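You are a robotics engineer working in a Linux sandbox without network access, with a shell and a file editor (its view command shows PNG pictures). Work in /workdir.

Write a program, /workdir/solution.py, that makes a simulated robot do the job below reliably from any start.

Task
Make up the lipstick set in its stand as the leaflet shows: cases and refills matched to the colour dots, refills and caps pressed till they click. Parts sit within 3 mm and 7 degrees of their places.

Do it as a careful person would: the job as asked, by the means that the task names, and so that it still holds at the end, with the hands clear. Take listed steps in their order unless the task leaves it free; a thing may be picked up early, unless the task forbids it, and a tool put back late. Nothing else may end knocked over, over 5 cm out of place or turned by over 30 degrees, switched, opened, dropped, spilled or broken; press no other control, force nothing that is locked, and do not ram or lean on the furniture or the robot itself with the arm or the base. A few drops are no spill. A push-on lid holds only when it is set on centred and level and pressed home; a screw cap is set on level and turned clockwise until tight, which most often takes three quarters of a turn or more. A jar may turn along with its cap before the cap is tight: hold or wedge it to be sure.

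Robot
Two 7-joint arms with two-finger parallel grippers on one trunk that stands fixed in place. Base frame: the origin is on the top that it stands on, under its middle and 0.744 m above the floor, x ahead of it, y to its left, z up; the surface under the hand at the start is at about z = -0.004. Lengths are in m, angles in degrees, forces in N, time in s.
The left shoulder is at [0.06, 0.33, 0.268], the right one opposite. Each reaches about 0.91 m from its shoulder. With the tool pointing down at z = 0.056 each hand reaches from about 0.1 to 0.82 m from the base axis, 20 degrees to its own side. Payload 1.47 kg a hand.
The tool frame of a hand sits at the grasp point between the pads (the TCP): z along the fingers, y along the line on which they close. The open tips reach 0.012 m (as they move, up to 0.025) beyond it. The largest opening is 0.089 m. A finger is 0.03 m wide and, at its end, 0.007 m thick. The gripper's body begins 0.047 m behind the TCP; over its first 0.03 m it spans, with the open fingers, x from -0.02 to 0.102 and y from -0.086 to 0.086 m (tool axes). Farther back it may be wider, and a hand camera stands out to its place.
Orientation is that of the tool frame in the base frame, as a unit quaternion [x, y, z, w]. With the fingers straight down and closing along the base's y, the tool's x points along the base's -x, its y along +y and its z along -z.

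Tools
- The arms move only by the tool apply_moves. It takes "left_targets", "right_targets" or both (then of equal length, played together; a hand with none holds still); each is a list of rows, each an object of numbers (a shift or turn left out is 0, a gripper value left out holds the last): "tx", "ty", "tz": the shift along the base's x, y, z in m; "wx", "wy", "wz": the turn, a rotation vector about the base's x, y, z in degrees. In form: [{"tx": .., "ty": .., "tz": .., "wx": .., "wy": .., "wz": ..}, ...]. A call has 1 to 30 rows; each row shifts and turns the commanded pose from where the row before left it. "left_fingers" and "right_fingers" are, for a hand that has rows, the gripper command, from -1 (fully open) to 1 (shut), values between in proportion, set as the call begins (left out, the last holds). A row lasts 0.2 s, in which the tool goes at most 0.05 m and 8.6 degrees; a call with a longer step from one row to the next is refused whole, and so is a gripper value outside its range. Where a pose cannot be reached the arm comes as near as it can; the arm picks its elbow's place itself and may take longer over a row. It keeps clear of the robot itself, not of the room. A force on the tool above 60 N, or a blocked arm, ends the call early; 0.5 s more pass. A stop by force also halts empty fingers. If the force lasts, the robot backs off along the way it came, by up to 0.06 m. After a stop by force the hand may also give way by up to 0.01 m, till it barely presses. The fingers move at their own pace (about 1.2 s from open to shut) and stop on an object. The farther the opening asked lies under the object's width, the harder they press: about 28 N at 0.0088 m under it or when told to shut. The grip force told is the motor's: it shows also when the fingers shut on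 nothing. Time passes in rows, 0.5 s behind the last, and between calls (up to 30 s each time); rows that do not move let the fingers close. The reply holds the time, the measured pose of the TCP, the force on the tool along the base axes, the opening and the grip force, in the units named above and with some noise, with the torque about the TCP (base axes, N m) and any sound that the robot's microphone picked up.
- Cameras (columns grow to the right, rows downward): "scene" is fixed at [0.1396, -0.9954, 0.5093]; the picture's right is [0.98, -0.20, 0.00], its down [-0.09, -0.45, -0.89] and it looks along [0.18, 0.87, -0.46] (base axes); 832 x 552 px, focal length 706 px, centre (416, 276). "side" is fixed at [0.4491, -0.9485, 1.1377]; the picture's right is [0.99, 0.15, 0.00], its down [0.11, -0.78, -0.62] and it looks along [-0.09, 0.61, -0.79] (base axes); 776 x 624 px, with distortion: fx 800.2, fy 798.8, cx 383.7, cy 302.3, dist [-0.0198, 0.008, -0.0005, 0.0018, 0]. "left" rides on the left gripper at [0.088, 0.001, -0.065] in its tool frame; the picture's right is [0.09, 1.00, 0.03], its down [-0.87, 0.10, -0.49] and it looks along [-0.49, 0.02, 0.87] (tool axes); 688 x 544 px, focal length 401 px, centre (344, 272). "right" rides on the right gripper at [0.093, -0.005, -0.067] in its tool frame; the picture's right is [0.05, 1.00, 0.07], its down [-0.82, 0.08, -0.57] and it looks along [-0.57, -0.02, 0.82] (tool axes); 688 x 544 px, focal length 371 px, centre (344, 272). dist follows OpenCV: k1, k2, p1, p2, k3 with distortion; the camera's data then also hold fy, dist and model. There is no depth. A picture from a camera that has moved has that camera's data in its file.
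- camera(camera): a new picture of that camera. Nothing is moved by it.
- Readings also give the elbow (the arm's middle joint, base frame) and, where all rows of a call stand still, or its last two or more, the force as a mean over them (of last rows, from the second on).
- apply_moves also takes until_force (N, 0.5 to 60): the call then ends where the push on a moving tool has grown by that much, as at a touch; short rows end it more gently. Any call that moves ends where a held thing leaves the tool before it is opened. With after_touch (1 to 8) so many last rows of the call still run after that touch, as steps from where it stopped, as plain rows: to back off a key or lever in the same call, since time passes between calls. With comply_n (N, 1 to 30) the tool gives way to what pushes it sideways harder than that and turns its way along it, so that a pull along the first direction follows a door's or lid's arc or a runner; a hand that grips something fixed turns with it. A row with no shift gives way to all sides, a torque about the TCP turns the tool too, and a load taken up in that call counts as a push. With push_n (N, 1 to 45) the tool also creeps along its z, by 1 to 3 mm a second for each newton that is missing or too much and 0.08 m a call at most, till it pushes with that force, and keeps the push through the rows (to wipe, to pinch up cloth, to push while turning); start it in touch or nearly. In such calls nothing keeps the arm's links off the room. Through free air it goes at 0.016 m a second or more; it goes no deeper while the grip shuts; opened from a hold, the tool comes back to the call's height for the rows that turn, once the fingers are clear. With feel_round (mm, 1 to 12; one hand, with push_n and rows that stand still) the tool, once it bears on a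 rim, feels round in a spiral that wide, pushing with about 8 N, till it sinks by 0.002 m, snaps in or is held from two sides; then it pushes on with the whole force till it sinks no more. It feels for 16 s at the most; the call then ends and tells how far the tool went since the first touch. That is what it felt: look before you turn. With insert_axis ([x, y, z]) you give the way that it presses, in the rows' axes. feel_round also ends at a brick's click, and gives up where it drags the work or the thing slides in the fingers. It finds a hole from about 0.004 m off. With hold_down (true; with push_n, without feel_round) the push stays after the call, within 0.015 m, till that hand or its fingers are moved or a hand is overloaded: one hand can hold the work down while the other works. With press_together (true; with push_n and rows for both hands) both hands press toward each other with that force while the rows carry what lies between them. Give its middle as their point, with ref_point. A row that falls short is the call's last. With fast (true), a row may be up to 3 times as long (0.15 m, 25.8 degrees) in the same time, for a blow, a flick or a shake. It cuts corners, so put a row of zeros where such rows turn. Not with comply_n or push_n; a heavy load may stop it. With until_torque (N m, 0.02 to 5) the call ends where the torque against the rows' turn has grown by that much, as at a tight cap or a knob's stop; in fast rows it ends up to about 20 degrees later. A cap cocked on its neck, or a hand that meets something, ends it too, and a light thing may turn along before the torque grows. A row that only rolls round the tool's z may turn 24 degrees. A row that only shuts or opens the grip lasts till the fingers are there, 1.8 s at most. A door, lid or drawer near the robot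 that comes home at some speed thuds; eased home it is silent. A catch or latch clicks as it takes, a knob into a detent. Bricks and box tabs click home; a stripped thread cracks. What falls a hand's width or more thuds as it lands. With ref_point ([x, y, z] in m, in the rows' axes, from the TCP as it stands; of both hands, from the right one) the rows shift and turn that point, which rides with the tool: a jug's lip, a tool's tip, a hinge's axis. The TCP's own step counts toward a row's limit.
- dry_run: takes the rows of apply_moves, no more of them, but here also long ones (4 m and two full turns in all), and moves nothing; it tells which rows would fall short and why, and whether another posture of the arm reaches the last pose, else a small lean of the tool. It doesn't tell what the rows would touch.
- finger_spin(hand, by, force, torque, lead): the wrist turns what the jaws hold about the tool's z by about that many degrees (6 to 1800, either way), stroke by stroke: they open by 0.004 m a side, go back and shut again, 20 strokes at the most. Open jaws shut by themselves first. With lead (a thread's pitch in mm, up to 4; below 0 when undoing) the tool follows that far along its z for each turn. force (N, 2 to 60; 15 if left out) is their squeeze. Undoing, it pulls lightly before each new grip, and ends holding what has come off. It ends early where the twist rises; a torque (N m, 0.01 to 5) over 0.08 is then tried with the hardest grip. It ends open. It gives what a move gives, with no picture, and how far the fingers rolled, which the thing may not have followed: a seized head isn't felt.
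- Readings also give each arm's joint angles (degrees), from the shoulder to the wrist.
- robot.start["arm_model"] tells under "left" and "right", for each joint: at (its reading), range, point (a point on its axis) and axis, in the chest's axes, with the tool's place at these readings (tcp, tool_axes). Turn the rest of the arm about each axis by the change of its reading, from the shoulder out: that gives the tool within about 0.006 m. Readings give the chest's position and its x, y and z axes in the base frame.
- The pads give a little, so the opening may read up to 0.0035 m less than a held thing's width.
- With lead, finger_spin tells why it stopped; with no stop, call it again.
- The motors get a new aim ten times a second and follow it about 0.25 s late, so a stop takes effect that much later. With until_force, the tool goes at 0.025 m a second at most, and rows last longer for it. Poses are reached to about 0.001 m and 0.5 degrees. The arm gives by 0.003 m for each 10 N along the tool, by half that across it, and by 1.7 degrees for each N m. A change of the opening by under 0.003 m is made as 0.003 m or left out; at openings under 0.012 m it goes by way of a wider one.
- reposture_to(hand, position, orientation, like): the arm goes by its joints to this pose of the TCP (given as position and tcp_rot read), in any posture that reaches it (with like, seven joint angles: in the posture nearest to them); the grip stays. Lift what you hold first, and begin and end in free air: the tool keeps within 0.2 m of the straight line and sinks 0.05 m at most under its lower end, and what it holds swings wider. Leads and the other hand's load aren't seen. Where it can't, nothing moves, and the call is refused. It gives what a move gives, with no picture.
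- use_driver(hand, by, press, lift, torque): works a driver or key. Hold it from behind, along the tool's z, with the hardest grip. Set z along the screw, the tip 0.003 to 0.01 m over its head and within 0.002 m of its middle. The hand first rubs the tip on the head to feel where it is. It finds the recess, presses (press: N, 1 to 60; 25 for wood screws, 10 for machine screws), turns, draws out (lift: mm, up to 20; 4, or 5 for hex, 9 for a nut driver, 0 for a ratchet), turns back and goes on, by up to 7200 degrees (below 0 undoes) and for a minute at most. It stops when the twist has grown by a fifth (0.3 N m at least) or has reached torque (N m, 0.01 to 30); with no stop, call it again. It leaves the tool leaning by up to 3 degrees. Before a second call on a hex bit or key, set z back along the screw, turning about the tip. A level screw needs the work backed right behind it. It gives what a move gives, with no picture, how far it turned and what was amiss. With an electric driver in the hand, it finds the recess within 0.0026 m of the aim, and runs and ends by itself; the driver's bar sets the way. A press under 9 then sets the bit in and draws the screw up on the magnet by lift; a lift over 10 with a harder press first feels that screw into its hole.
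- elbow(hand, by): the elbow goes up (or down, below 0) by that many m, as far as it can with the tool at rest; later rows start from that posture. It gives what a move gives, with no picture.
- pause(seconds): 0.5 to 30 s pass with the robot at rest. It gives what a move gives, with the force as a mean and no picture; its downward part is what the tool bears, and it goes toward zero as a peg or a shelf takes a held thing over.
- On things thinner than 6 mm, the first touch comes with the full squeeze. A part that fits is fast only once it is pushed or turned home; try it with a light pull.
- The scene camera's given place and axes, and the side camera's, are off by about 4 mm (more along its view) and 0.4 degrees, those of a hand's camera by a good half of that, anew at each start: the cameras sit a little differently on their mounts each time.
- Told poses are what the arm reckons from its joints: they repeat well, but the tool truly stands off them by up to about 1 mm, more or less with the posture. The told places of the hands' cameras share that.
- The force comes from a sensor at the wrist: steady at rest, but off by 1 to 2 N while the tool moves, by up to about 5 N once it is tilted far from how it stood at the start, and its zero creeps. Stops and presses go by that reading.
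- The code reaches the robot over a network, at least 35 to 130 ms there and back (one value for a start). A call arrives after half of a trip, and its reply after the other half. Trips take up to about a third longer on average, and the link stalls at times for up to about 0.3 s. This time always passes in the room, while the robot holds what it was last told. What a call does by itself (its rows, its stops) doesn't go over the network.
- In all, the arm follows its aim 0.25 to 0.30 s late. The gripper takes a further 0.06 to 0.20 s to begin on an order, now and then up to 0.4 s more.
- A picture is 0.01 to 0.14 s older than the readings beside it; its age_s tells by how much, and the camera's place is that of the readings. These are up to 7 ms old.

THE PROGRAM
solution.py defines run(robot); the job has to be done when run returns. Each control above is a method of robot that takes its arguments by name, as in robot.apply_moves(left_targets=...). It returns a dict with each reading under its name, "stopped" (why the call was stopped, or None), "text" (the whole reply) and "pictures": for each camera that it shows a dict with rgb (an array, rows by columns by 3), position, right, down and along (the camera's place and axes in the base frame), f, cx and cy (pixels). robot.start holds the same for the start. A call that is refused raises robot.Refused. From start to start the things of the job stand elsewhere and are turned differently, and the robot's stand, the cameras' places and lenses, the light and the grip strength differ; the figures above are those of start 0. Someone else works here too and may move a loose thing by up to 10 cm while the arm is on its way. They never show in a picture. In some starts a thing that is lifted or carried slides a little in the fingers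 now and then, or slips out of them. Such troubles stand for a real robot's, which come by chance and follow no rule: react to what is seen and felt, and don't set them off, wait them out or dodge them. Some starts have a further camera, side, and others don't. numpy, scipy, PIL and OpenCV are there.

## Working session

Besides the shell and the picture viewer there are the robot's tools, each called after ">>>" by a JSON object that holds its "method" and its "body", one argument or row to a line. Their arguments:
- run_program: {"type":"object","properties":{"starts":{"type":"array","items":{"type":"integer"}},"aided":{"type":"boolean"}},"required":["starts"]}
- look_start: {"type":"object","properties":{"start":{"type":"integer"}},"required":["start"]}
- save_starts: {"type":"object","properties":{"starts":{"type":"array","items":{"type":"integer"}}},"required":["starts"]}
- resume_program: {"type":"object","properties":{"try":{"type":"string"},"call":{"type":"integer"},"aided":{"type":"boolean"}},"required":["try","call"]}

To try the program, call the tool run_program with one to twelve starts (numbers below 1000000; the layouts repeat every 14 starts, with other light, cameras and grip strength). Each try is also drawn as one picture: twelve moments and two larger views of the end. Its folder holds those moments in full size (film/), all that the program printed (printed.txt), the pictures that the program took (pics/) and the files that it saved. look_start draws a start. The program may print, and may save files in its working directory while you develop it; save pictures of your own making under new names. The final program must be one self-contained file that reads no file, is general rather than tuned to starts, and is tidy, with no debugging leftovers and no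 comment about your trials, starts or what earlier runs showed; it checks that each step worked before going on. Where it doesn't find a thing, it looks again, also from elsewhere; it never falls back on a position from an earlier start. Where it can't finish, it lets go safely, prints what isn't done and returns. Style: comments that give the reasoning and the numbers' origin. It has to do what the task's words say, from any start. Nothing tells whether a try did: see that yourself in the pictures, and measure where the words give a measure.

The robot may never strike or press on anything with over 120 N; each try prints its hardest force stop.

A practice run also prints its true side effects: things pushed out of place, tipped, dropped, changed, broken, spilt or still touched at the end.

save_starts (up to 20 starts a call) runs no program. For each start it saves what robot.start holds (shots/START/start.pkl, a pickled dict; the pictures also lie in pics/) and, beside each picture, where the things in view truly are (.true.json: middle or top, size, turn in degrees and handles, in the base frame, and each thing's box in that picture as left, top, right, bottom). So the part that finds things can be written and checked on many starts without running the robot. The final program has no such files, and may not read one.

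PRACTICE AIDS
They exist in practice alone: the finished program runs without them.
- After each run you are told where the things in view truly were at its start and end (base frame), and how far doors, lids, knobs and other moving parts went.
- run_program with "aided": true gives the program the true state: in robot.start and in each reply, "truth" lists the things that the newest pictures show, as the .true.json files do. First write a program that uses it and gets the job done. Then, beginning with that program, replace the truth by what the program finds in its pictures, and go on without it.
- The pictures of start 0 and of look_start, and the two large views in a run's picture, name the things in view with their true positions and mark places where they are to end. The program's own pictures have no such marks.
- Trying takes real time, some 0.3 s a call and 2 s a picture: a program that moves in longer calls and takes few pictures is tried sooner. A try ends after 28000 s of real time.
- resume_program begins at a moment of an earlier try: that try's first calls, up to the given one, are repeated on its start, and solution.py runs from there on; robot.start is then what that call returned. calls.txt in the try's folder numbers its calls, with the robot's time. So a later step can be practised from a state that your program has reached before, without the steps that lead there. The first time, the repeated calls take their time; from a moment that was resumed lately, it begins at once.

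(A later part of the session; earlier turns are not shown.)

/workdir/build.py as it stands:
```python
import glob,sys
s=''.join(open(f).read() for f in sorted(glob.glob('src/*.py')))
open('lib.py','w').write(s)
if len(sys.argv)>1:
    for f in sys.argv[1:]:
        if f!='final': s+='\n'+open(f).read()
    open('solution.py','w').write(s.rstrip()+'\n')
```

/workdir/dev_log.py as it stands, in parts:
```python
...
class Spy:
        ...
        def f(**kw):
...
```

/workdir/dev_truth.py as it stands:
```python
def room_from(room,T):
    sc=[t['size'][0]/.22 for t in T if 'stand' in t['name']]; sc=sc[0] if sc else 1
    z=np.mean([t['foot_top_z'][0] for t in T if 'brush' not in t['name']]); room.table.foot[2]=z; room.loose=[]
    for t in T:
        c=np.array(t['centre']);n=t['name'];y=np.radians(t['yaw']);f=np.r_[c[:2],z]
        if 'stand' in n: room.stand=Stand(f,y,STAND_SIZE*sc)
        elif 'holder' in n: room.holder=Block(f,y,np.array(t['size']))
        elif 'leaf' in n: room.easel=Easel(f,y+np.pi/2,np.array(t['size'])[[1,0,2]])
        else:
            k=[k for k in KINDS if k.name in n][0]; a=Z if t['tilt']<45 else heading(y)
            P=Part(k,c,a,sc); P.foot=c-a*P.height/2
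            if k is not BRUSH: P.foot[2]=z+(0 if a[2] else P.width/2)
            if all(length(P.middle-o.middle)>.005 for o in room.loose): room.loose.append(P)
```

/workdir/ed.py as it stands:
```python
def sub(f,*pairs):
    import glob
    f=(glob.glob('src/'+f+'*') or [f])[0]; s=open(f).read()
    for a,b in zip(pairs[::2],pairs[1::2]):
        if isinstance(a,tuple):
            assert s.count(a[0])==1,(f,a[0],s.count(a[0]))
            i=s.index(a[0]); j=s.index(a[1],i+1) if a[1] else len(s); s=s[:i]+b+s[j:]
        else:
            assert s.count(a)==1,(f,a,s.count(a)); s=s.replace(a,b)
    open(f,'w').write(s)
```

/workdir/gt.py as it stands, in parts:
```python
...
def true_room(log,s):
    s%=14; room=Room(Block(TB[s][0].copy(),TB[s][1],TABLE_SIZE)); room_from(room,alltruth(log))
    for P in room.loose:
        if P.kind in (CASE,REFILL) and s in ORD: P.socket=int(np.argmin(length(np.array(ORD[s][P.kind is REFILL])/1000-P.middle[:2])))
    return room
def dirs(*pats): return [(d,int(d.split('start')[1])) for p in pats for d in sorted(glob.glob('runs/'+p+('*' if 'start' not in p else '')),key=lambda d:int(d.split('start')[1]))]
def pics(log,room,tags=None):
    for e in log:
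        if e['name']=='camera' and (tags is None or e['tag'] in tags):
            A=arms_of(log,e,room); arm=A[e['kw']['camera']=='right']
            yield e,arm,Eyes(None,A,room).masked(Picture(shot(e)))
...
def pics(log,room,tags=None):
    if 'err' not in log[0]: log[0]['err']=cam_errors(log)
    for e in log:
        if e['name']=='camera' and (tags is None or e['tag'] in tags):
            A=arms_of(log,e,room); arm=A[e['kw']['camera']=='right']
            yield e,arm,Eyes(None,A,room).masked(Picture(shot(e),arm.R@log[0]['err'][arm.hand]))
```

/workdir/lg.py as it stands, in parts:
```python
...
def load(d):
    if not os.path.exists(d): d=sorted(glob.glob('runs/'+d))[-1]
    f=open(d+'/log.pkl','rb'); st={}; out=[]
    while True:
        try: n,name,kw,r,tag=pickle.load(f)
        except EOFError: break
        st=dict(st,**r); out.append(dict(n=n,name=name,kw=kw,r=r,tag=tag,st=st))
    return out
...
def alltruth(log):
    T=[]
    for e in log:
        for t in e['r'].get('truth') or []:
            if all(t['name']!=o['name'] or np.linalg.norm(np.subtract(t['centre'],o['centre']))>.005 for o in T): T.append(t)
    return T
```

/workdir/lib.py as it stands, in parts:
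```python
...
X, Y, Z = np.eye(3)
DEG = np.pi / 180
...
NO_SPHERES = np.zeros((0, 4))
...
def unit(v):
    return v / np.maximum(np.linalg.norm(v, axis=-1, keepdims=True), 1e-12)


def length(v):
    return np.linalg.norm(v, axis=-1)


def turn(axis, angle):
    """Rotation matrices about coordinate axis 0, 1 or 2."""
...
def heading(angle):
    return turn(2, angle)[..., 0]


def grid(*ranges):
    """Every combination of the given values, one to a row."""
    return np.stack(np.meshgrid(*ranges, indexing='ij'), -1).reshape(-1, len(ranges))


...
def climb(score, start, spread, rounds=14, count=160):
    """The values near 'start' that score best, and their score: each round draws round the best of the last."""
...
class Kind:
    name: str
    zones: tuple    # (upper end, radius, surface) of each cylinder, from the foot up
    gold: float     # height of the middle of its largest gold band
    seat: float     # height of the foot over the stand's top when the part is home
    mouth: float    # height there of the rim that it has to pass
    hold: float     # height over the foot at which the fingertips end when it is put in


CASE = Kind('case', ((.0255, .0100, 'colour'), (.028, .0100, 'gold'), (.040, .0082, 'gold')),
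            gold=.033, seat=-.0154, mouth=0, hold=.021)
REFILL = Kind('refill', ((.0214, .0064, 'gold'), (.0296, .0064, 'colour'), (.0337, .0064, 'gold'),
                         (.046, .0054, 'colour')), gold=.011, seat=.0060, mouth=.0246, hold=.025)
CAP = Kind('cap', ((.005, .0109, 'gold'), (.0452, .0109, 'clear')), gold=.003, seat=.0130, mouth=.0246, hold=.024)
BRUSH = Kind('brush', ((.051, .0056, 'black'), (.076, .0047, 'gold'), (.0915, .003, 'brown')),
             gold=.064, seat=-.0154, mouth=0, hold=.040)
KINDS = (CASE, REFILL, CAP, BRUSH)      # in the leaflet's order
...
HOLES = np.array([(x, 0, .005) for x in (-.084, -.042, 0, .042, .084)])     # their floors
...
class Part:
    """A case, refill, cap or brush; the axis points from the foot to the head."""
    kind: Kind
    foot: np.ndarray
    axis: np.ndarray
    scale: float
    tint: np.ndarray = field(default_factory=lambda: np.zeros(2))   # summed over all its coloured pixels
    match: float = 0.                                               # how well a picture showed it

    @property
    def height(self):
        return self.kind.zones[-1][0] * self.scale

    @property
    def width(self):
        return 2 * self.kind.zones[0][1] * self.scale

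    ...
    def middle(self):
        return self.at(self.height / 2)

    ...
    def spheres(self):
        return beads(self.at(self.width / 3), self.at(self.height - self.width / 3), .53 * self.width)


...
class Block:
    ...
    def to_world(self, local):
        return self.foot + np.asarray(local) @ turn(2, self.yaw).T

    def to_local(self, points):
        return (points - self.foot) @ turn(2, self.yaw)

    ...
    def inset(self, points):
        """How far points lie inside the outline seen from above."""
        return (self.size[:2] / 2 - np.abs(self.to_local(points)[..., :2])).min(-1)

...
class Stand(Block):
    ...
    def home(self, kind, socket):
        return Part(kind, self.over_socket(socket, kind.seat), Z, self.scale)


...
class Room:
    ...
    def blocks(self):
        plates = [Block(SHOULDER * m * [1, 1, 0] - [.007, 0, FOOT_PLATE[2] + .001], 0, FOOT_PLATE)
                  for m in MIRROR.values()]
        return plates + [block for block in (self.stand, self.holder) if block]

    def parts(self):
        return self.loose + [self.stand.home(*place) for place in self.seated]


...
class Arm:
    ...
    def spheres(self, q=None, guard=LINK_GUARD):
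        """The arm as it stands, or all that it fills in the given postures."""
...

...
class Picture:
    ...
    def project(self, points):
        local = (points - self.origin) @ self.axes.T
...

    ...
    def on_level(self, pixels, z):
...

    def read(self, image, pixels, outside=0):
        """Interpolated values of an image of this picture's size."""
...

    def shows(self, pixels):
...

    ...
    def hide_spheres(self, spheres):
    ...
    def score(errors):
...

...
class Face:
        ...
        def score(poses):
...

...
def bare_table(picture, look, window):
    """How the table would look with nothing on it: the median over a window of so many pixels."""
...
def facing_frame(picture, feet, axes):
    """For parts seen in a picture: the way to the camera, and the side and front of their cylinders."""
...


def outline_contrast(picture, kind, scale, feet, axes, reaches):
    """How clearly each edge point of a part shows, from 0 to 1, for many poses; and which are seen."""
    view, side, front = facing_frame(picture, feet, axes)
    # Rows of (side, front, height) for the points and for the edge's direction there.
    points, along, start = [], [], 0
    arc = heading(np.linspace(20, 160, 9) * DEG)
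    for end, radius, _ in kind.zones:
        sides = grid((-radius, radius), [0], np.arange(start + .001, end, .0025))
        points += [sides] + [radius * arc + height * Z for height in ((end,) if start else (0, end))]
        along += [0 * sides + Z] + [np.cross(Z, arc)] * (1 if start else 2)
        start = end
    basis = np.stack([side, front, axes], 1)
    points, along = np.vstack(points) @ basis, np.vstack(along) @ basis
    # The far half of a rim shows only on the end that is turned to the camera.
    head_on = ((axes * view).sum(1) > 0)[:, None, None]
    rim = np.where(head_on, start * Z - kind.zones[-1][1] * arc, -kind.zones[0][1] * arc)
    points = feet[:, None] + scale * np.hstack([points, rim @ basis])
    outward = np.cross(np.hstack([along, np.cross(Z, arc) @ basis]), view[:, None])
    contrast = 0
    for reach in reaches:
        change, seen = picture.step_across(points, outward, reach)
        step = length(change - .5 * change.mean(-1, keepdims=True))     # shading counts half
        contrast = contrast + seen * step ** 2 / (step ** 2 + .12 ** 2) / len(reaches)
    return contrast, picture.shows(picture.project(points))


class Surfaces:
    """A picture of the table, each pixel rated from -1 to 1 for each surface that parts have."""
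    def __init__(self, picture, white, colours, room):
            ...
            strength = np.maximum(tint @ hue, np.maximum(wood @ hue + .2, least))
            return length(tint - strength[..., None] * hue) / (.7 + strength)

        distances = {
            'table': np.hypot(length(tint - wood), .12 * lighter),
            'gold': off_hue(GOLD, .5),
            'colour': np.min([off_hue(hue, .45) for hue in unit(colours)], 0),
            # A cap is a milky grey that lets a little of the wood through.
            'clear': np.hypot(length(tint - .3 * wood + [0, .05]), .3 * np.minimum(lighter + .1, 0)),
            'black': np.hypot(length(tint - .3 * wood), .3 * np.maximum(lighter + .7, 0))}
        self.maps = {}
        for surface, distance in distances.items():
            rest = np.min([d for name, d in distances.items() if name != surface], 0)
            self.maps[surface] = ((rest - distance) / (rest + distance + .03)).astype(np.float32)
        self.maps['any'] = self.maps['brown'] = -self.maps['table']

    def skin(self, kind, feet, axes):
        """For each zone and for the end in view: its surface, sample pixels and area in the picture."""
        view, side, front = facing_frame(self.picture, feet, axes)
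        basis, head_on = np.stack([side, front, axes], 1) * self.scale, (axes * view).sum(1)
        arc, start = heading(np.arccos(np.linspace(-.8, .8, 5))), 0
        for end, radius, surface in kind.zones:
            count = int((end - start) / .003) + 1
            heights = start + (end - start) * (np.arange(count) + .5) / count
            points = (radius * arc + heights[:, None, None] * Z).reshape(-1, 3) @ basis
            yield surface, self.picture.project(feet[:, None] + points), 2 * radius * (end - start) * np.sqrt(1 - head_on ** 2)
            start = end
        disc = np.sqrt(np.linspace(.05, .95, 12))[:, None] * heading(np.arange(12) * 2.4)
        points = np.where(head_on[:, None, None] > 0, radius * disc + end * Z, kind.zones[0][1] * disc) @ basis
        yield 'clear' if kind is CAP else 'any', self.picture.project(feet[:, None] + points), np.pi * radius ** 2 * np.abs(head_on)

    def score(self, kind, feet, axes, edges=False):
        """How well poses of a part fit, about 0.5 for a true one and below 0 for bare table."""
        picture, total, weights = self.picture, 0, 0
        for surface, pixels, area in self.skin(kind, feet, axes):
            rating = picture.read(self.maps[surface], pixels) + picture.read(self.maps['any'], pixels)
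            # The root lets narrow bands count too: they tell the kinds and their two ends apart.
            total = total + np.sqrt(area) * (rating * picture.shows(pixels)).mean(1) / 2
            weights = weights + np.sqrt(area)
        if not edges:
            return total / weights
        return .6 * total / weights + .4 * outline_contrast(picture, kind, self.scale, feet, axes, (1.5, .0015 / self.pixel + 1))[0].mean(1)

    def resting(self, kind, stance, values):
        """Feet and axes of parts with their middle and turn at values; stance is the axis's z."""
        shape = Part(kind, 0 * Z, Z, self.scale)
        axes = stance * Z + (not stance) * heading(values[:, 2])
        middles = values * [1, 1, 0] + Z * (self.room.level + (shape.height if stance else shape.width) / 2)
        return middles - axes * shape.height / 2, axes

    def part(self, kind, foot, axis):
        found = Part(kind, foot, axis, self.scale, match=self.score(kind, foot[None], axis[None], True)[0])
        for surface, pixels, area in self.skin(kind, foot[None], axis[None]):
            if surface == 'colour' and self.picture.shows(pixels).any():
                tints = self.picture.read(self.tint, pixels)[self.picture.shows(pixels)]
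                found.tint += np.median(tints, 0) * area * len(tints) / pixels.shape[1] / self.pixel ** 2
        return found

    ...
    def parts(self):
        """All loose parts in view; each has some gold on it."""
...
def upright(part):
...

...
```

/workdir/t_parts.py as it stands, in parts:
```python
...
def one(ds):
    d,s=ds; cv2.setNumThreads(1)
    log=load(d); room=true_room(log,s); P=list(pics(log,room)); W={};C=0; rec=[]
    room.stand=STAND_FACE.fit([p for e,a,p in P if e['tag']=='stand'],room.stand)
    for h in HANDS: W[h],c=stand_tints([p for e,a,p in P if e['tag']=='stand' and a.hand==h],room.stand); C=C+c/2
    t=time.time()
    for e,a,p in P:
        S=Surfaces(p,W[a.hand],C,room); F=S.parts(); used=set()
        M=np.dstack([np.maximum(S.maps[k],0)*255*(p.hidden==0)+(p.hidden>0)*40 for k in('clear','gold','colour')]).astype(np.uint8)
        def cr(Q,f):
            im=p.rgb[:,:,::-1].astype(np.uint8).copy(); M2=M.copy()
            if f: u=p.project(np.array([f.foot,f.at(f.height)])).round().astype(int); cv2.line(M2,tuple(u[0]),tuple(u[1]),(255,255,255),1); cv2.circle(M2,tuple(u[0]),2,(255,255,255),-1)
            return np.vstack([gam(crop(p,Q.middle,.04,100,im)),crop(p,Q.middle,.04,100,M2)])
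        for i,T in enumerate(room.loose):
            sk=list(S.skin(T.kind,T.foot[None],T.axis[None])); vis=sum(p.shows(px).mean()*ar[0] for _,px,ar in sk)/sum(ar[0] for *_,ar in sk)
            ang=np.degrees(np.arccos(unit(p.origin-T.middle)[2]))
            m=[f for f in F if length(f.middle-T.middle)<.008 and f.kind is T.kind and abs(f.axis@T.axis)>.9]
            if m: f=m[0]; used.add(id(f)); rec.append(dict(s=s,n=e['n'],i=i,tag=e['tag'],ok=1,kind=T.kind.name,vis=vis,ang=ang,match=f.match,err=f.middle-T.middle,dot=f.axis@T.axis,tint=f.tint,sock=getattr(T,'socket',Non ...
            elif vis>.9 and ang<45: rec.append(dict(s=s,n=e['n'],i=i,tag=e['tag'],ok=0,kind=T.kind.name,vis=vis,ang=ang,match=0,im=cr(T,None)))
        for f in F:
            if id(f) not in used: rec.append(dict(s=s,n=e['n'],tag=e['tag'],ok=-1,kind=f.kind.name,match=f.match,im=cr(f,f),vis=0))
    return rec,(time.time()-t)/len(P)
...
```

View /workdir/v/a.png

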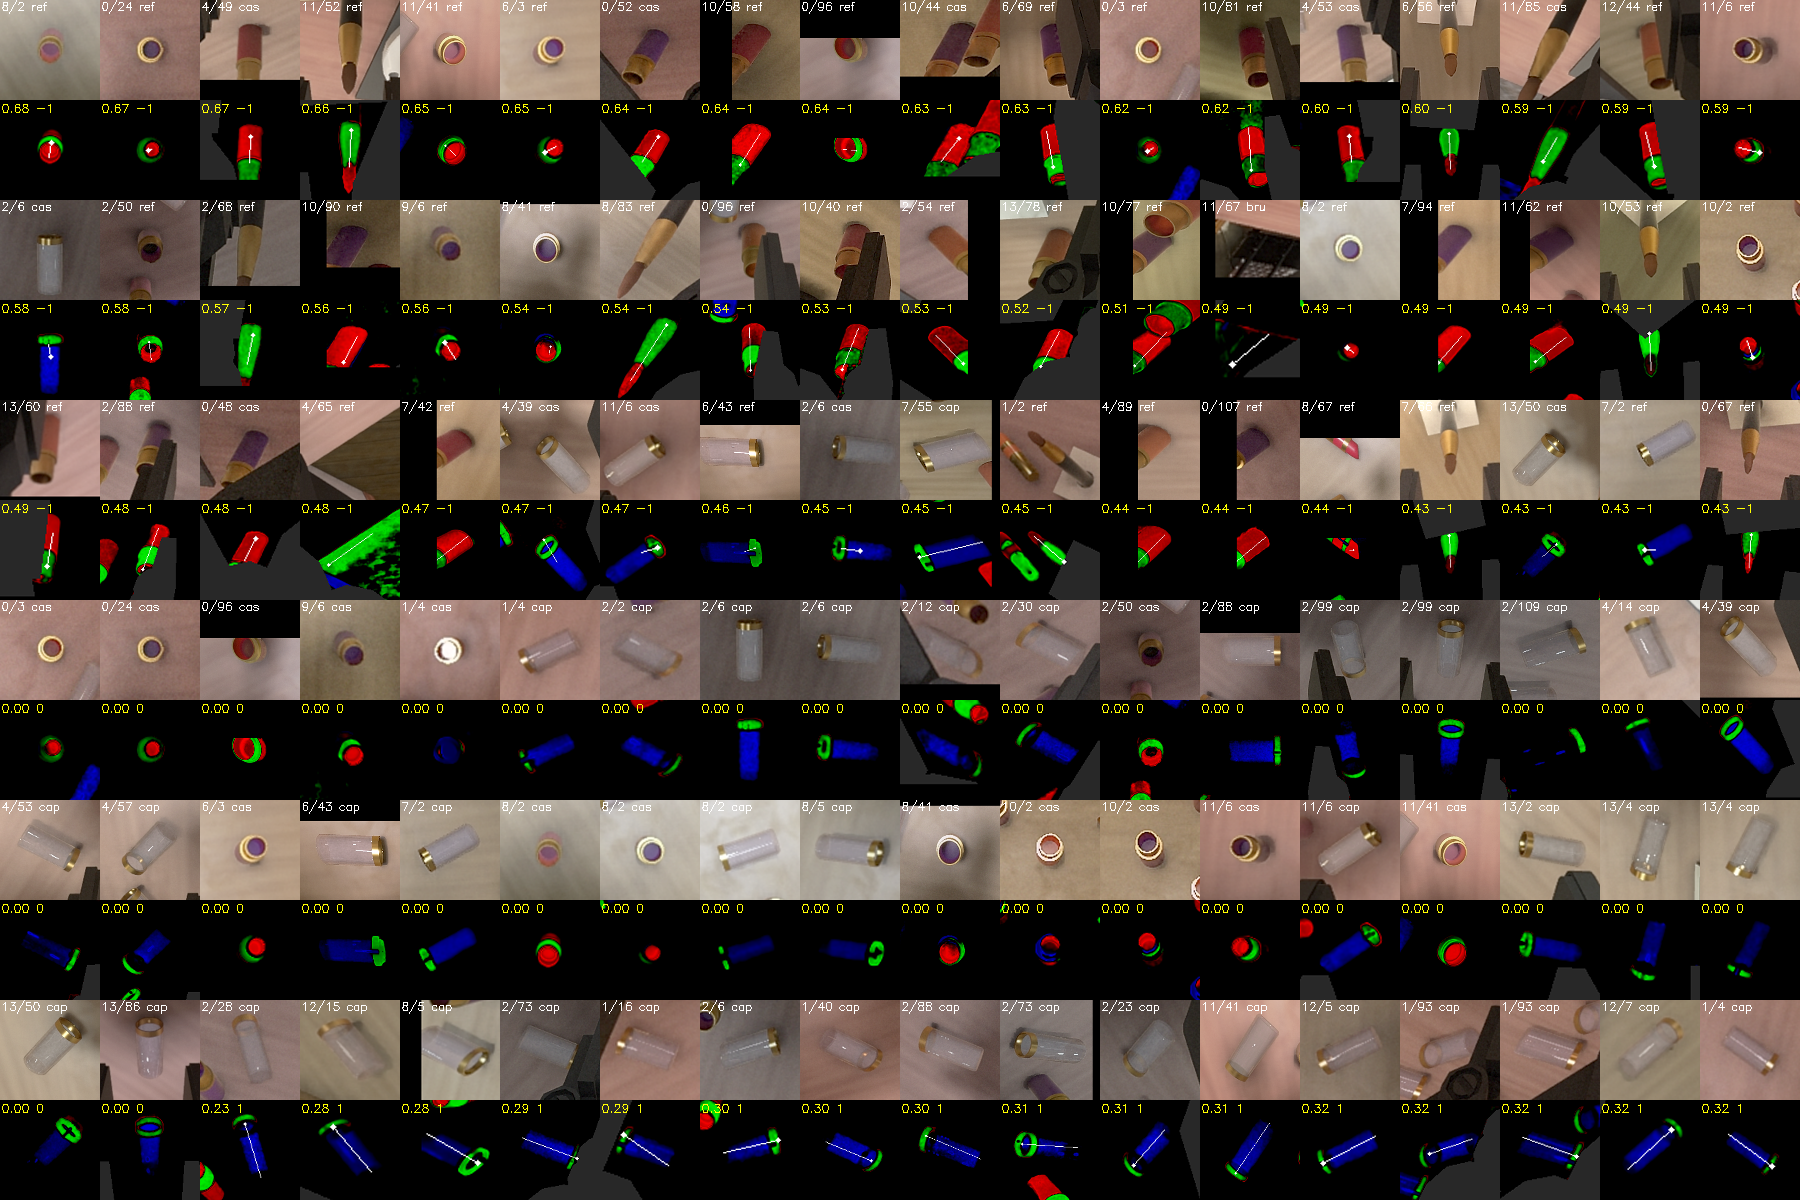

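```bash
cd /workdir && python - <<'E'
import ed
ed.sub('b_',"    match: float = 0.                                               # how well a picture showed it\n","")
ed.sub('f2',("        self.maps = {}","    def skin"),'''        self.maps = {}
        for surface, distance in distances.items():
            rest = np.min([d for name, d in distances.items() if name != surface], 0)
            self.maps[surface] = np.tanh(2.5 * (rest - distance) / (rest + distance + .03)).astype(np.float32)
        self.maps['any'] = -self.maps['table']

''',("    def score(self","    def resting"),'''    def halo(self, kind, feet, axes):
        """Pixels 4 mm outside a part's outline."""
        view, side, _ = facing_frame(self.picture, feet, axes)
        radius, height = kind.zones[0][1], kind.zones[-1][0]
        sides = grid((-radius - .004, radius + .004), np.linspace(0, height, 5)) @ np.stack([side, axes], 1)
        beyond = np.cross(view, side) * (radius * np.abs((axes * view).sum(1, keepdims=True)) + .004)
        ends = [end + share * radius * side for end in (-beyond, height * axes + beyond) for share in (-.6, -.2, .2, .6)]
        return self.picture.project(feet[:, None] + self.scale * np.hstack([sides, np.stack(ends, 1)]))

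    def rate(self, kind, feet, axes, edges=True):
        """For poses of a part: how well they match (1 at best), the share in view, and their rank."""
        picture, total, seen, weights, areas = self.picture, 0, 0, 0, 0
        for surface, pixels, area in self.skin(kind, feet, axes):
            rating = (picture.read(self.maps[surface], pixels) + picture.read(self.maps['any'], pixels)) / 2
            shown = picture.shows(pixels)
            # The root lets narrow bands count too: they tell the kinds and their two ends apart.
            total += np.sqrt(area) * np.where(shown, rating, .25).mean(1)
            seen, weights, areas = seen + area * shown.mean(1), weights + np.sqrt(area), areas + area
        halo = self.halo(kind, feet, axes)
        match = total / weights - .6 * np.where(picture.shows(halo), picture.read(self.maps['any'], halo).clip(0), .6).mean(1)
        if edges:
            contrast, _ = outline_contrast(picture, kind, self.scale, feet, axes, (1.5, .0015 / self.pixel + 1))
            match = (match + contrast.mean(1)) / 2
        # Of two that match alike, the one that explains more of the picture ranks higher.
        return match, seen / areas, match * np.sqrt(areas) / .025

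''',("    def part(self",None),'''    def settle(self, part, spread=.003):
        """The part at the pose nearby that matches best, with the tint seen there, and its rating."""
        stance = round(part.axis[2]) * upright(part)

        def poses(values):
            feet, axes = self.resting(part.kind, stance, values)
            return feet + Z * HOLES[0, 2] * (part.kind is BRUSH and stance), axes

        values, _ = climb(lambda v: self.rate(part.kind, *poses(v))[0], np.r_[part.middle[:2], np.arctan2(*part.axis[1::-1])],
                          [spread, spread, 8 * DEG], rounds=7, count=64)
        feet, axes = poses(values[None])
        found = Part(part.kind, feet[0], axes[0], self.scale)
        for surface, pixels, area in self.skin(part.kind, feet, axes):
            tints = self.picture.read(self.tint, pixels)[self.picture.shows(pixels)]
            if surface == 'colour' and len(tints):
                found.tint += np.median(tints, 0) * (area * len(tints) / pixels.shape[1] / self.pixel) ** 2
        return (found, *np.ravel(self.rate(part.kind, feet, axes)))

    def guesses(self, pixel):
        """The parts that could explain a patch of gold."""
        near, guesses = np.linspace(-.006, .006, 5), []
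        for kind, stance in itertools.product(KINDS, (1, 0, -1)):
            if stance and kind is BRUSH or stance < 0 and kind is REFILL:
                continue
            values = grid(near, near, [0] if stance else np.arange(0, 360, 15) * DEG)
            feet, axes = self.resting(kind, stance, values * Z)
            gold = feet + axes * kind.gold * self.scale
            feet = feet + values * [1, 1, 0] + self.picture.on_level(pixel, gold[0, 2]) - gold
            ranks = self.rate(kind, feet, axes, edges=False)[2]
            guesses.append((ranks.max(), Part(kind, feet[ranks.argmax()], axes[ranks.argmax()], self.scale)))
        best = max(rank for rank, _ in guesses)
        return [part for rank, part in guesses if rank > max(.05, best - .25)]

    def update(self):
        """Bring the list of loose parts up to date, and give those that this picture shows well."""
        picture, room = self.picture, self.room

        def judged(part, seen):
            ray = picture.origin - part.middle
            return seen > (.5 if part.kind is BRUSH else .8) and length(ray) < .55 and unit(ray)[2] > np.cos(58 * DEG)

        def overlap(a, b):
            return cdist(*(picture.project(part.spheres()[:, :3]) for part in (a, b))).min() < .009 / self.pixel

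        # Every part has some gold on it, so new ones are looked for there.
        gold = cv2.GaussianBlur(self.maps['gold'].clip(0) * (picture.hidden == 0), (0, 0), .004 / self.pixel)
        pixels = np.argwhere((gold == ndimage.maximum_filter(gold, int(.012 / self.pixel))) & (gold > .03))[:, ::-1]
        pixels = pixels[room.table.inset(picture.on_level(pixels, room.level + .01)) > 0]
        rivals = [part for pixel in pixels[np.argsort(-picture.read(gold, pixels))[:24]] for part in self.guesses(pixel)]
        if room.holder:
            rivals += [Part(BRUSH, foot, Z, self.scale) for foot in room.holder.to_world(HOLES * self.scale)
                       if self.rate(BRUSH, foot[None], Z[None])[0] > .15]
        unjudged = [part for part in room.loose if not judged(part, self.rate(part.kind, part.foot[None], part.axis[None])[1])]
        entries = [self.settle(part) + (None,) for part in rivals]
        entries += [self.settle(part) + (part,) for part in room.loose if part not in unjudged]
        winners, shown = list(unjudged), []
        # A part that was seen before gets the benefit of the doubt.
        for part, match, seen, _, known in sorted(entries, key=lambda entry: -entry[3] - .06 * bool(entry[4])):
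            if not any(overlap(part, other) for other in (shown if known else winners)):
                winners.append(part)
                if known and match > .3:
                    known.foot, known.axis, known.tint = part.foot, part.axis, known.tint + part.tint
                    shown.append(known)
                elif match > .42 and judged(part, seen):
                    shown.append(part)
                (known or part).match = match
        room.loose = unjudged + shown
        return shown


''')
ed.sub('b_',"(.0915, .003, 'brown')","(.0915, .003, 'any')")
ed.sub('t_parts.py',"S=Surfaces(p,W[a.hand],C,room); F=S.parts();","S=Surfaces(p,W[a.hand],C,replace(room,loose=[])); F=S.update();","elif vis>.9 and ang<45","elif vis>(.6 if T.kind is BRUSH else .9) and ang<45")
E
python build.py; time OMP_NUM_THREADS=1 python t_parts.py
```

```text
t 0.6879936144778434
case 233 [0.55 0.73 0.82 0.85 0.91] miss 2 false [0.67 0.45 0.44]
   close err [0.8 1.6 2.2] [0. 0. 0.]
refill 245 [0.58 0.68 0.75 0.79 0.85] miss 0 false [0.64 0.62 0.57 0.51 0.44]
   close err [1.2 2.2 3.9] [0.5 1.8 4.5]
cap 178 [0.42 0.44 0.5  0.56 0.76] miss 35 false [0.5]
   close err [1.6 3.1 5.1] [0.6 2.2 5.3]
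brush 0 [0. 0. 0. 0. 0.] miss 0 false []
flips [(0.55, 'case')]
real	1m37.633s
user	3m9.848s
sys	0m1.402s
```

View /workdir/v/a.png

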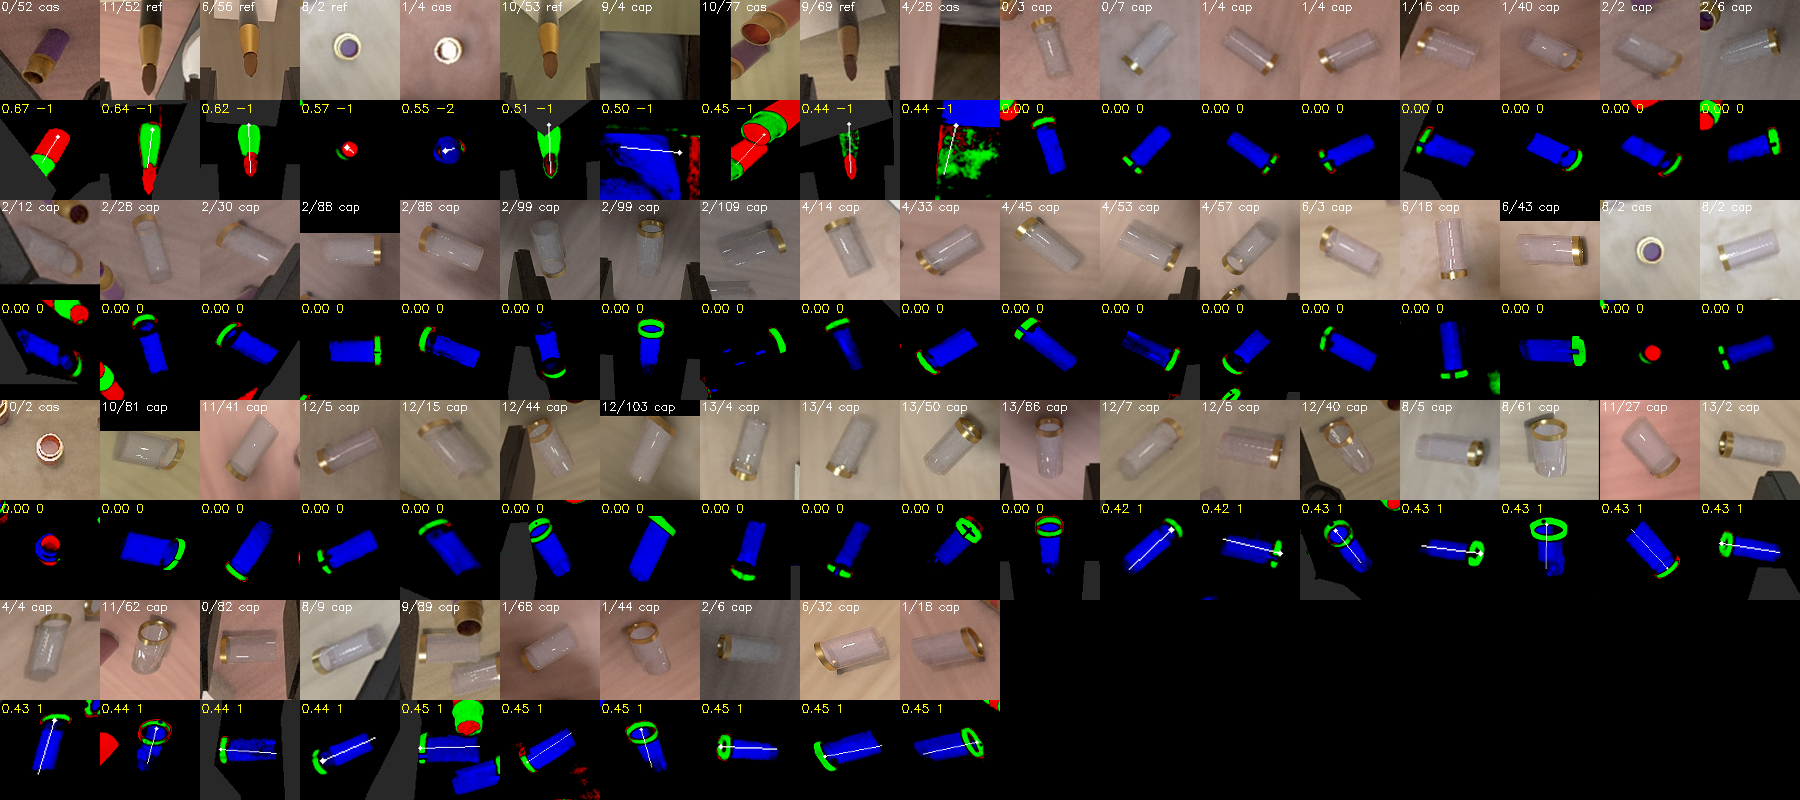

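```bash
cd /workdir && python - <<'E'
import ed
ed.sub('f2',"""            'clear': np.hypot(length(tint - .3 * wood + [0, .05]), .3 * np.minimum(lighter + .1, 0)),""",
"""            'clear': np.hypot(np.minimum(length(tint - .3 * wood + [0, .05]), length(tint - .65 * wood + [0, .04])),
                              .3 * np.minimum(lighter + .1, 0)),""",
"(step ** 2 + .12 ** 2)","(step ** 2 + (.07 if kind is CAP else .12) ** 2)",
"""        yield 'clear' if kind is CAP else 'any', self.picture.project(feet[:, None] + points), np.pi * radius ** 2 * np.abs(head_on)""",
"""        yield 'any', self.picture.project(feet[:, None] + points), np.pi * radius ** 2 * np.abs(head_on)""")
ed.sub('t_parts.py',"dot=f.axis@T.axis,","dot=f.axis@T.axis,ax=f.axis,view=unit(p.origin-T.middle),")
ed.sub('b_',"((.005, .0109, 'gold'), (.0452, .0109, 'clear'))","((.005, .0108, 'gold'), (.0455, .0107, 'clear'))")
E
python build.py; python - <<'E'
from gt import *
for d,s in dirs('017')[:4]:
    log=load(d); room=true_room(log,s); print([(t['name'],t['centre'],t['tilt'],t['foot_top_z']) for t in alltruth(log) if 'brush' in t['name'] or 'holder' in t['name']],len(room.loose))
    B=[p for p in room.loose if p.kind is BRUSH]; print(B, room.holder.to_local(B[0].foot) if B else '')
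    for e,a,p in pics(log,room,('survey','brush')):
        S=Surfaces(p,np.zeros(2),np.array([[1.,0]]),room); print(e['tag'],np.ravel(S.rate(BRUSH,B[0].foot[None],Z[None])).round(2),end=' ')
    print()
E
```

```text
[('lip brush', [0.149, -0.156, 0.04], 0, [-0.004, 0.085]), ('refill holder', [0.183, -0.082, -0.001], 0, [-0.009, 0.006])] 13
[Part(kind=Kind(name='brush', zones=((0.051, 0.0056, 'black'), (0.076, 0.0047, 'gold'), (0.0915, 0.003, 'any')), gold=0.064, seat=-0.0154, mouth=0, hold=0.04), foot=array([ 0.149 , -0.156 , -0.0041]), axis=array([0., 0., 1.]), scale=0.9636363636363636, tint=array([0., 0.]))] [0.0814 0.0005 0.0049]
survey [0.29 0.35 0.25] survey [-0.06  0.   -0.06] survey [-0.06  0.   -0.06] survey [0.03 0.13 0.03] survey [-0.06  0.   -0.06] survey [-0.06  0.   -0.06] brush [0.15 0.31 0.13] 
[('lip brush', [0.205, -0.205, 0.045], 0, [0.0, 0.091]), ('refill holder', [0.227, -0.125, 0.003], 0, [-0.005, 0.01])] 13
[Part(kind=Kind(name='brush', zones=((0.051, 0.0056, 'black'), (0.076, 0.0047, 'gold'), (0.0915, 0.003, 'any')), gold=0.064, seat=-0.0154, mouth=0, hold=0.04), foot=array([ 0.205 , -0.205 , -0.0003]), axis=array([0., 0., 1.]), scale=0.9909090909090909, tint=array([0., 0.]))] [ 0.083  -0.0005  0.0047]
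survey [0.29 0.39 0.26] survey [0.17 0.3  0.14] survey [-0.06  0.   -0.06] survey [-0.06  0.   -0.06] survey [-0.06  0.   -0.05] survey [-0.06  0.   -0.06] brush [0.16 0.31 0.13] 
[('lip brush', [0.216, -0.434, 0.046], 0, [0.001, 0.091]), ('refill holder', [0.259, -0.363, 0.003], 0, [-0.004, 0.011])] 13
[Part(kind=Kind(name='brush', zones=((0.051, 0.0056, 'black'), (0.076, 0.0047, 'gold'), (0.0915, 0.003, 'any')), gold=0.064, seat=-0.0154, mouth=0, hold=0.04), foot=array([ 0.216 , -0.434 ,  0.0009]), axis=array([0., 0., 1.]), scale=0.9863636363636363, tint=array([0., 0.]))] [ 0.083  -0.0003  0.0049]
survey [-0.06  0.   -0.06] survey [0.12 0.26 0.09] survey [-0.06  0.   -0.06] survey [-0.06  0.   -0.06] survey [-0.06  0.   -0.06] survey [-0.06  0.   -0.05] 
[('lip brush', [0.403, -0.514, 0.051], 0, [0.004, 0.098]), ('refill holder', [0.408, -0.429, 0.007], 0, [-0.001, 0.015])] 13
[Part(kind=Kind(name='brush', zones=((0.051, 0.0056, 'black'), (0.076, 0.0047, 'gold'), (0.0915, 0.003, 'any')), gold=0.064, seat=-0.0154, mouth=0, hold=0.04), foot=array([ 0.403 , -0.514 ,  0.0044]), axis=array([0., 0., 1.]), scale=1.0181818181818183, tint=array([0., 0.]))] [0.0851 0.0009 0.0054]
survey [-0.06  0.   -0.06] survey [-0.06  0.   -0.06] survey [0.12 0.21 0.1 ] survey [-0.06  0.   -0.06] survey [-0.06  0.   -0.05] survey [-0.06  0.   -0.06] brush [0.29 0.35 0.25] 
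```

```bash
cd /workdir && python - <<'E'
import ed
ed.sub('f2',("        for block in room.blocks():","        def off_hue"),'''        for block in room.blocks() + [room.easel]:
            if block is not room.holder:
                picture.hide(block.corners(.002))
        for place in room.seated:
            picture.hide_spheres(room.stand.home(*place).spheres())
        self.pixel = min(length(picture.on_level(picture.centre, room.level) - picture.origin), .4) / picture.f
        self.tint = tint = picture.tint - white.astype(np.float32)
        look = np.dstack([tint, picture.log.mean(2)])
        on_holder = picture.region(room.holder.corners(.002) if room.holder else NO_SPHERES[:, :3]) & (picture.hidden == 0)
        table = bare_table(look, on_holder | (picture.hidden > 0), .09 / self.pixel)
        if on_holder.any():
            holder = np.median(look[on_holder], 0)
            table[on_holder & (length(tint - holder[:2]) < length(tint - table[..., :2]))] = holder
        wood, lighter = table[..., :2], (look - table)[..., 2]

''',"def bare_table(picture, look, window):","def bare_table(look, hidden, window):","picture.hidden[4::8, 4::8] > 0","hidden[4::8, 4::8]",
("    def resting(","        feet, axes = poses(values[None])"),'''    def settle(self, part):
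        """The part at the pose nearby that matches best, with the tint seen there, and its rating."""
        def poses(values):
            axes = turn(2, values[:, 2]) @ part.axis
            return part.middle + values * [1, 1, 0] - axes * part.height / 2, axes

        values, _ = climb(lambda v: self.rate(part.kind, *poses(v))[0], np.zeros(3), [.003, .003, 8 * DEG], rounds=8, count=64)
''',
("            values = grid(near, near","            ranks = "),'''            values = grid(near, near, [0] if stance else np.arange(0, 360, 15) * DEG)
            axes = stance * Z + (not stance) * heading(values[:, 2])
            height = {1: kind.gold, 0: kind.zones[0][1], -1: kind.zones[-1][0] - kind.gold}[stance]
            gold = self.picture.on_level(pixel, self.room.level + height * self.scale) + values * [1, 1, 0]
            feet = gold - axes * kind.gold * self.scale
''',
("        if room.holder:\n            rivals","        unjudged ="),'''        if room.holder:
            rivals = [part for part in rivals if room.holder.inset(part.middle) < 0]
            rivals += [Part(kind, foot, Z, self.scale) for foot in room.holder.to_world(HOLES * self.scale)
                       for kind in (BRUSH, REFILL) if self.rate(kind, foot[None], Z[None])[0] > .15]
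''',"(.5 if part.kind is BRUSH else .8)",".8","room.level + .01)) > 0]","room.level + .01)) > .015]",
"""                if known and match > .3:""","""                # A clear cap never shows as well as the rest.
                least = .33 if part.kind is CAP else .5
                if known and match > .7 * least:""","match > .42 and","match > least and")
ed.sub('e_',("    def hide(self","    def hide_spheres"),'''    def _fill(self, mask, corners):
        corners = corners[(corners - self.origin) @ self.axes[2] > .01]
        if len(corners) > 2:
            pixels = np.clip(self.project(corners), -2e4, 2e4).round().astype(np.int32)
            cv2.fillConvexPoly(mask, cv2.convexHull(pixels), 255)
        return mask

    def region(self, corners):
        """The pixels covered by the convex body with these corners."""
        return self._fill(np.zeros_like(self.hidden), corners) > 0

    def hide(self, corners):
        self._fill(self.hidden, corners)

''')
E
cat >> t_rep.py <<'E'
for k in('refill','cap'):
    c=[r for r in rec if r['ok']==1 and r['full'] and r['dist']<.3 and r['kind']==k]
    x=np.array([r['view']@r['ax'] for r in c]); y=np.array([r['err']@r['ax']*1000 for r in c]); z=np.array([r['err']@np.cross(Z,r['ax'])*1000 for r in c])
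    print(k,[(lo,y[(x>lo)&(x<lo+.4)].mean().round(1),y[(x>lo)&(x<lo+.4)].std().round(1)) for lo in(-.8,-.4,0,.4)],z.std())
E
python build.py; time OMP_NUM_THREADS=1 python t_parts.py
```

```text
t 0.7511840195253857
case 228 [0.61 0.75 0.82 0.85 0.91] miss 8 false [0.7]
   close err [0.8 1.7 2.9] [0. 0. 0.]
refill 245 [0.58 0.69 0.76 0.79 0.85] miss 0 false [0.72 0.71 0.61 0.61 0.6  0.58 0.57 0.57 0.57 0.54 0.54 0.53]
   close err [1.2 2.1 3.7] [0.6 1.8 4.5]
cap 228 [0.39 0.54 0.65 0.75 0.91] miss 0 false [0.68 0.63 0.57 0.52 0.52 0.5  0.41 0.35]
   close err [1.4 2.7 5. ] [ 0.4  2.2 16.3]
brush 4 [0.51 0.51 0.51 0.52 0.53] miss 21 false [0.6  0.56 0.51 0.51]
flips []
refill [(-0.8, np.float64(-0.7), np.float64(0.9)), (-0.4, np.float64(0.3), np.float64(0.6)), (0, np.float64(0.7), np.float64(1.0)), (0.4, np.float64(1.2), np.float64(0.9))] 1.1595441539661984
cap [(-0.8, np.float64(-1.9), np.float64(1.1)), (-0.4, np.float64(-0.5), np.float64(1.0)), (0, np.float64(0.2), np.float64(0.9)), (0.4, np.float64(1.0), np.float64(0.9))] 1.3286246225068117
real	1m45.386s
user	3m26.517s
sys	0m1.248s
```

View /workdir/v/a.png

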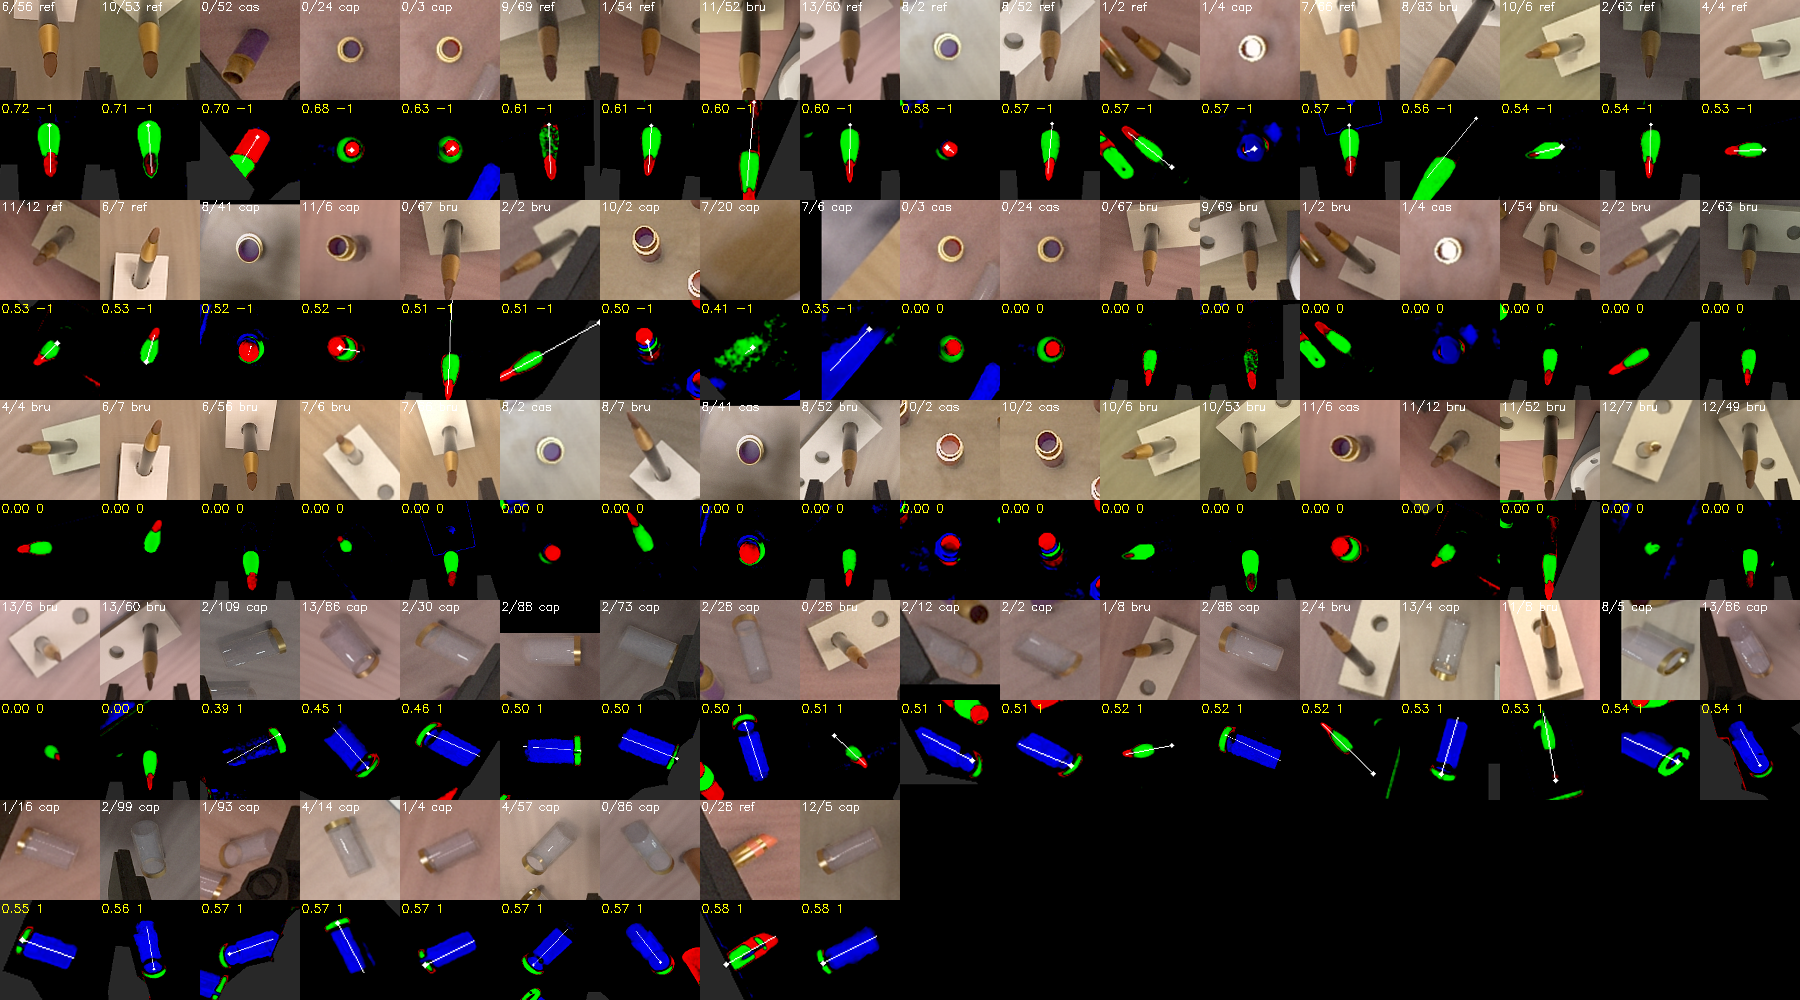

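```bash
cd /workdir && python - <<'E'
import ed
ed.sub('f2',("                              .3 * np.minimum(lighter + .1, 0)),","    def skin"),'''                              .3 * np.minimum(lighter + .1, 0))}
        ratings = {}
        for surface, distance in distances.items():
            rest = np.min([d for name, d in distances.items() if name != surface], 0)
            ratings[surface] = np.tanh(2.5 * (rest - distance) / (rest + distance + .03)).astype(np.float32)
        ratings['any'] = -ratings.pop('table')
        # The wrong surface of a part is still better than bare table.
        self.maps = {surface: (rating + ratings['any']) / 2 for surface, rating in ratings.items()}
        # The brush's glossy handle takes on the wood's tint; it shows as a dark stripe.
        stripe = cv2.morphologyEx(look[..., 2], cv2.MORPH_BLACKHAT, np.ones((int(.025 / self.pixel),) * 2))
        self.maps['black'] = np.tanh(10 * stripe - 1.5) - np.maximum(ratings['gold'], ratings['colour']).clip(0)

''',"""            rating = (picture.read(self.maps[surface], pixels) + picture.read(self.maps['any'], pixels)) / 2
            shown = picture.shows(pixels)
""","""            rating, shown = picture.read(self.maps[surface], pixels), picture.shows(pixels)
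""",
("        entries = [self.settle","        room.loose = unj"),'''        entries = []
        for part in rivals + [part for part in room.loose if part not in unjudged]:
            found, match, seen, rank = self.settle(part)
            # What was seen before, or rests as its kind is laid out, gets the benefit of the doubt.
            trust = 1.15 if part in room.loose else 1 if round(part.axis[2]) == part.kind.stands else .78
            entries.append((trust * rank, trust * match, seen, part, found))
        winners, shown = list(unjudged), []
        for _, match, seen, part, found in sorted(entries, key=lambda entry: -entry[0]):
            known = part in room.loose
            if not any(overlap(found, other) for other in winners if not (known and other in room.loose)):
                winners.append(part)
                part.foot, part.axis, part.tint = found.foot, found.axis, part.tint + found.tint
                part.match = match
                if match > .33 if known else match > .48 and judged(part, seen):
                    shown.append(part)
''')
ed.sub('b_',"    gold: float ","    stands: bool    # whether it is laid out on its foot\n    gold: float ","gold=.033","stands=True, gold=.033","gold=.011","\n              stands=False, gold=.011","gold=.003","\n           stands=False, gold=.003","gold=.064","stands=True, gold=.064")
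E
sed -i 's/ *$//' src/*.py; python build.py; time OMP_NUM_THREADS=1 python t_parts.py
```

```text
t 0.7187931555583904
case 233 [0.57 0.73 0.81 0.85 0.91] miss 3 false []
   close err [0.8 1.7 2.9] [0. 0. 0.]
refill 245 [0.57 0.69 0.76 0.79 0.85] miss 0 false [0.72 0.71]
   close err [1.3 2.1 3.7] [0.6 1.8 4.6]
cap 225 [0.49 0.56 0.66 0.75 0.91] miss 2 false []
   close err [1.4 3.  5. ] [0.4 2.  9.2]
brush 23 [0.62 0.63 0.67 0.72 0.81] miss 3 false [0.49 0.48]
   close err [1.6 4.2 4.8] [0. 0. 0.]
flips []
refill [(-0.8, np.float64(-0.7), np.float64(0.9)), (-0.4, np.float64(0.3), np.float64(0.6)), (0, np.float64(0.7), np.float64(1.0)), (0.4, np.float64(1.3), np.float64(0.9))] 1.1506880468142124
cap [(-0.8, np.float64(-2.0), np.float64(1.1)), (-0.4, np.float64(-0.5), np.float64(1.0)), (0, np.float64(0.2), np.float64(0.9)), (0.4, np.float64(1.0), np.float64(0.9))] 1.2635389880266308
real	1m41.190s
user	3m17.520s
sys	0m1.607s
```

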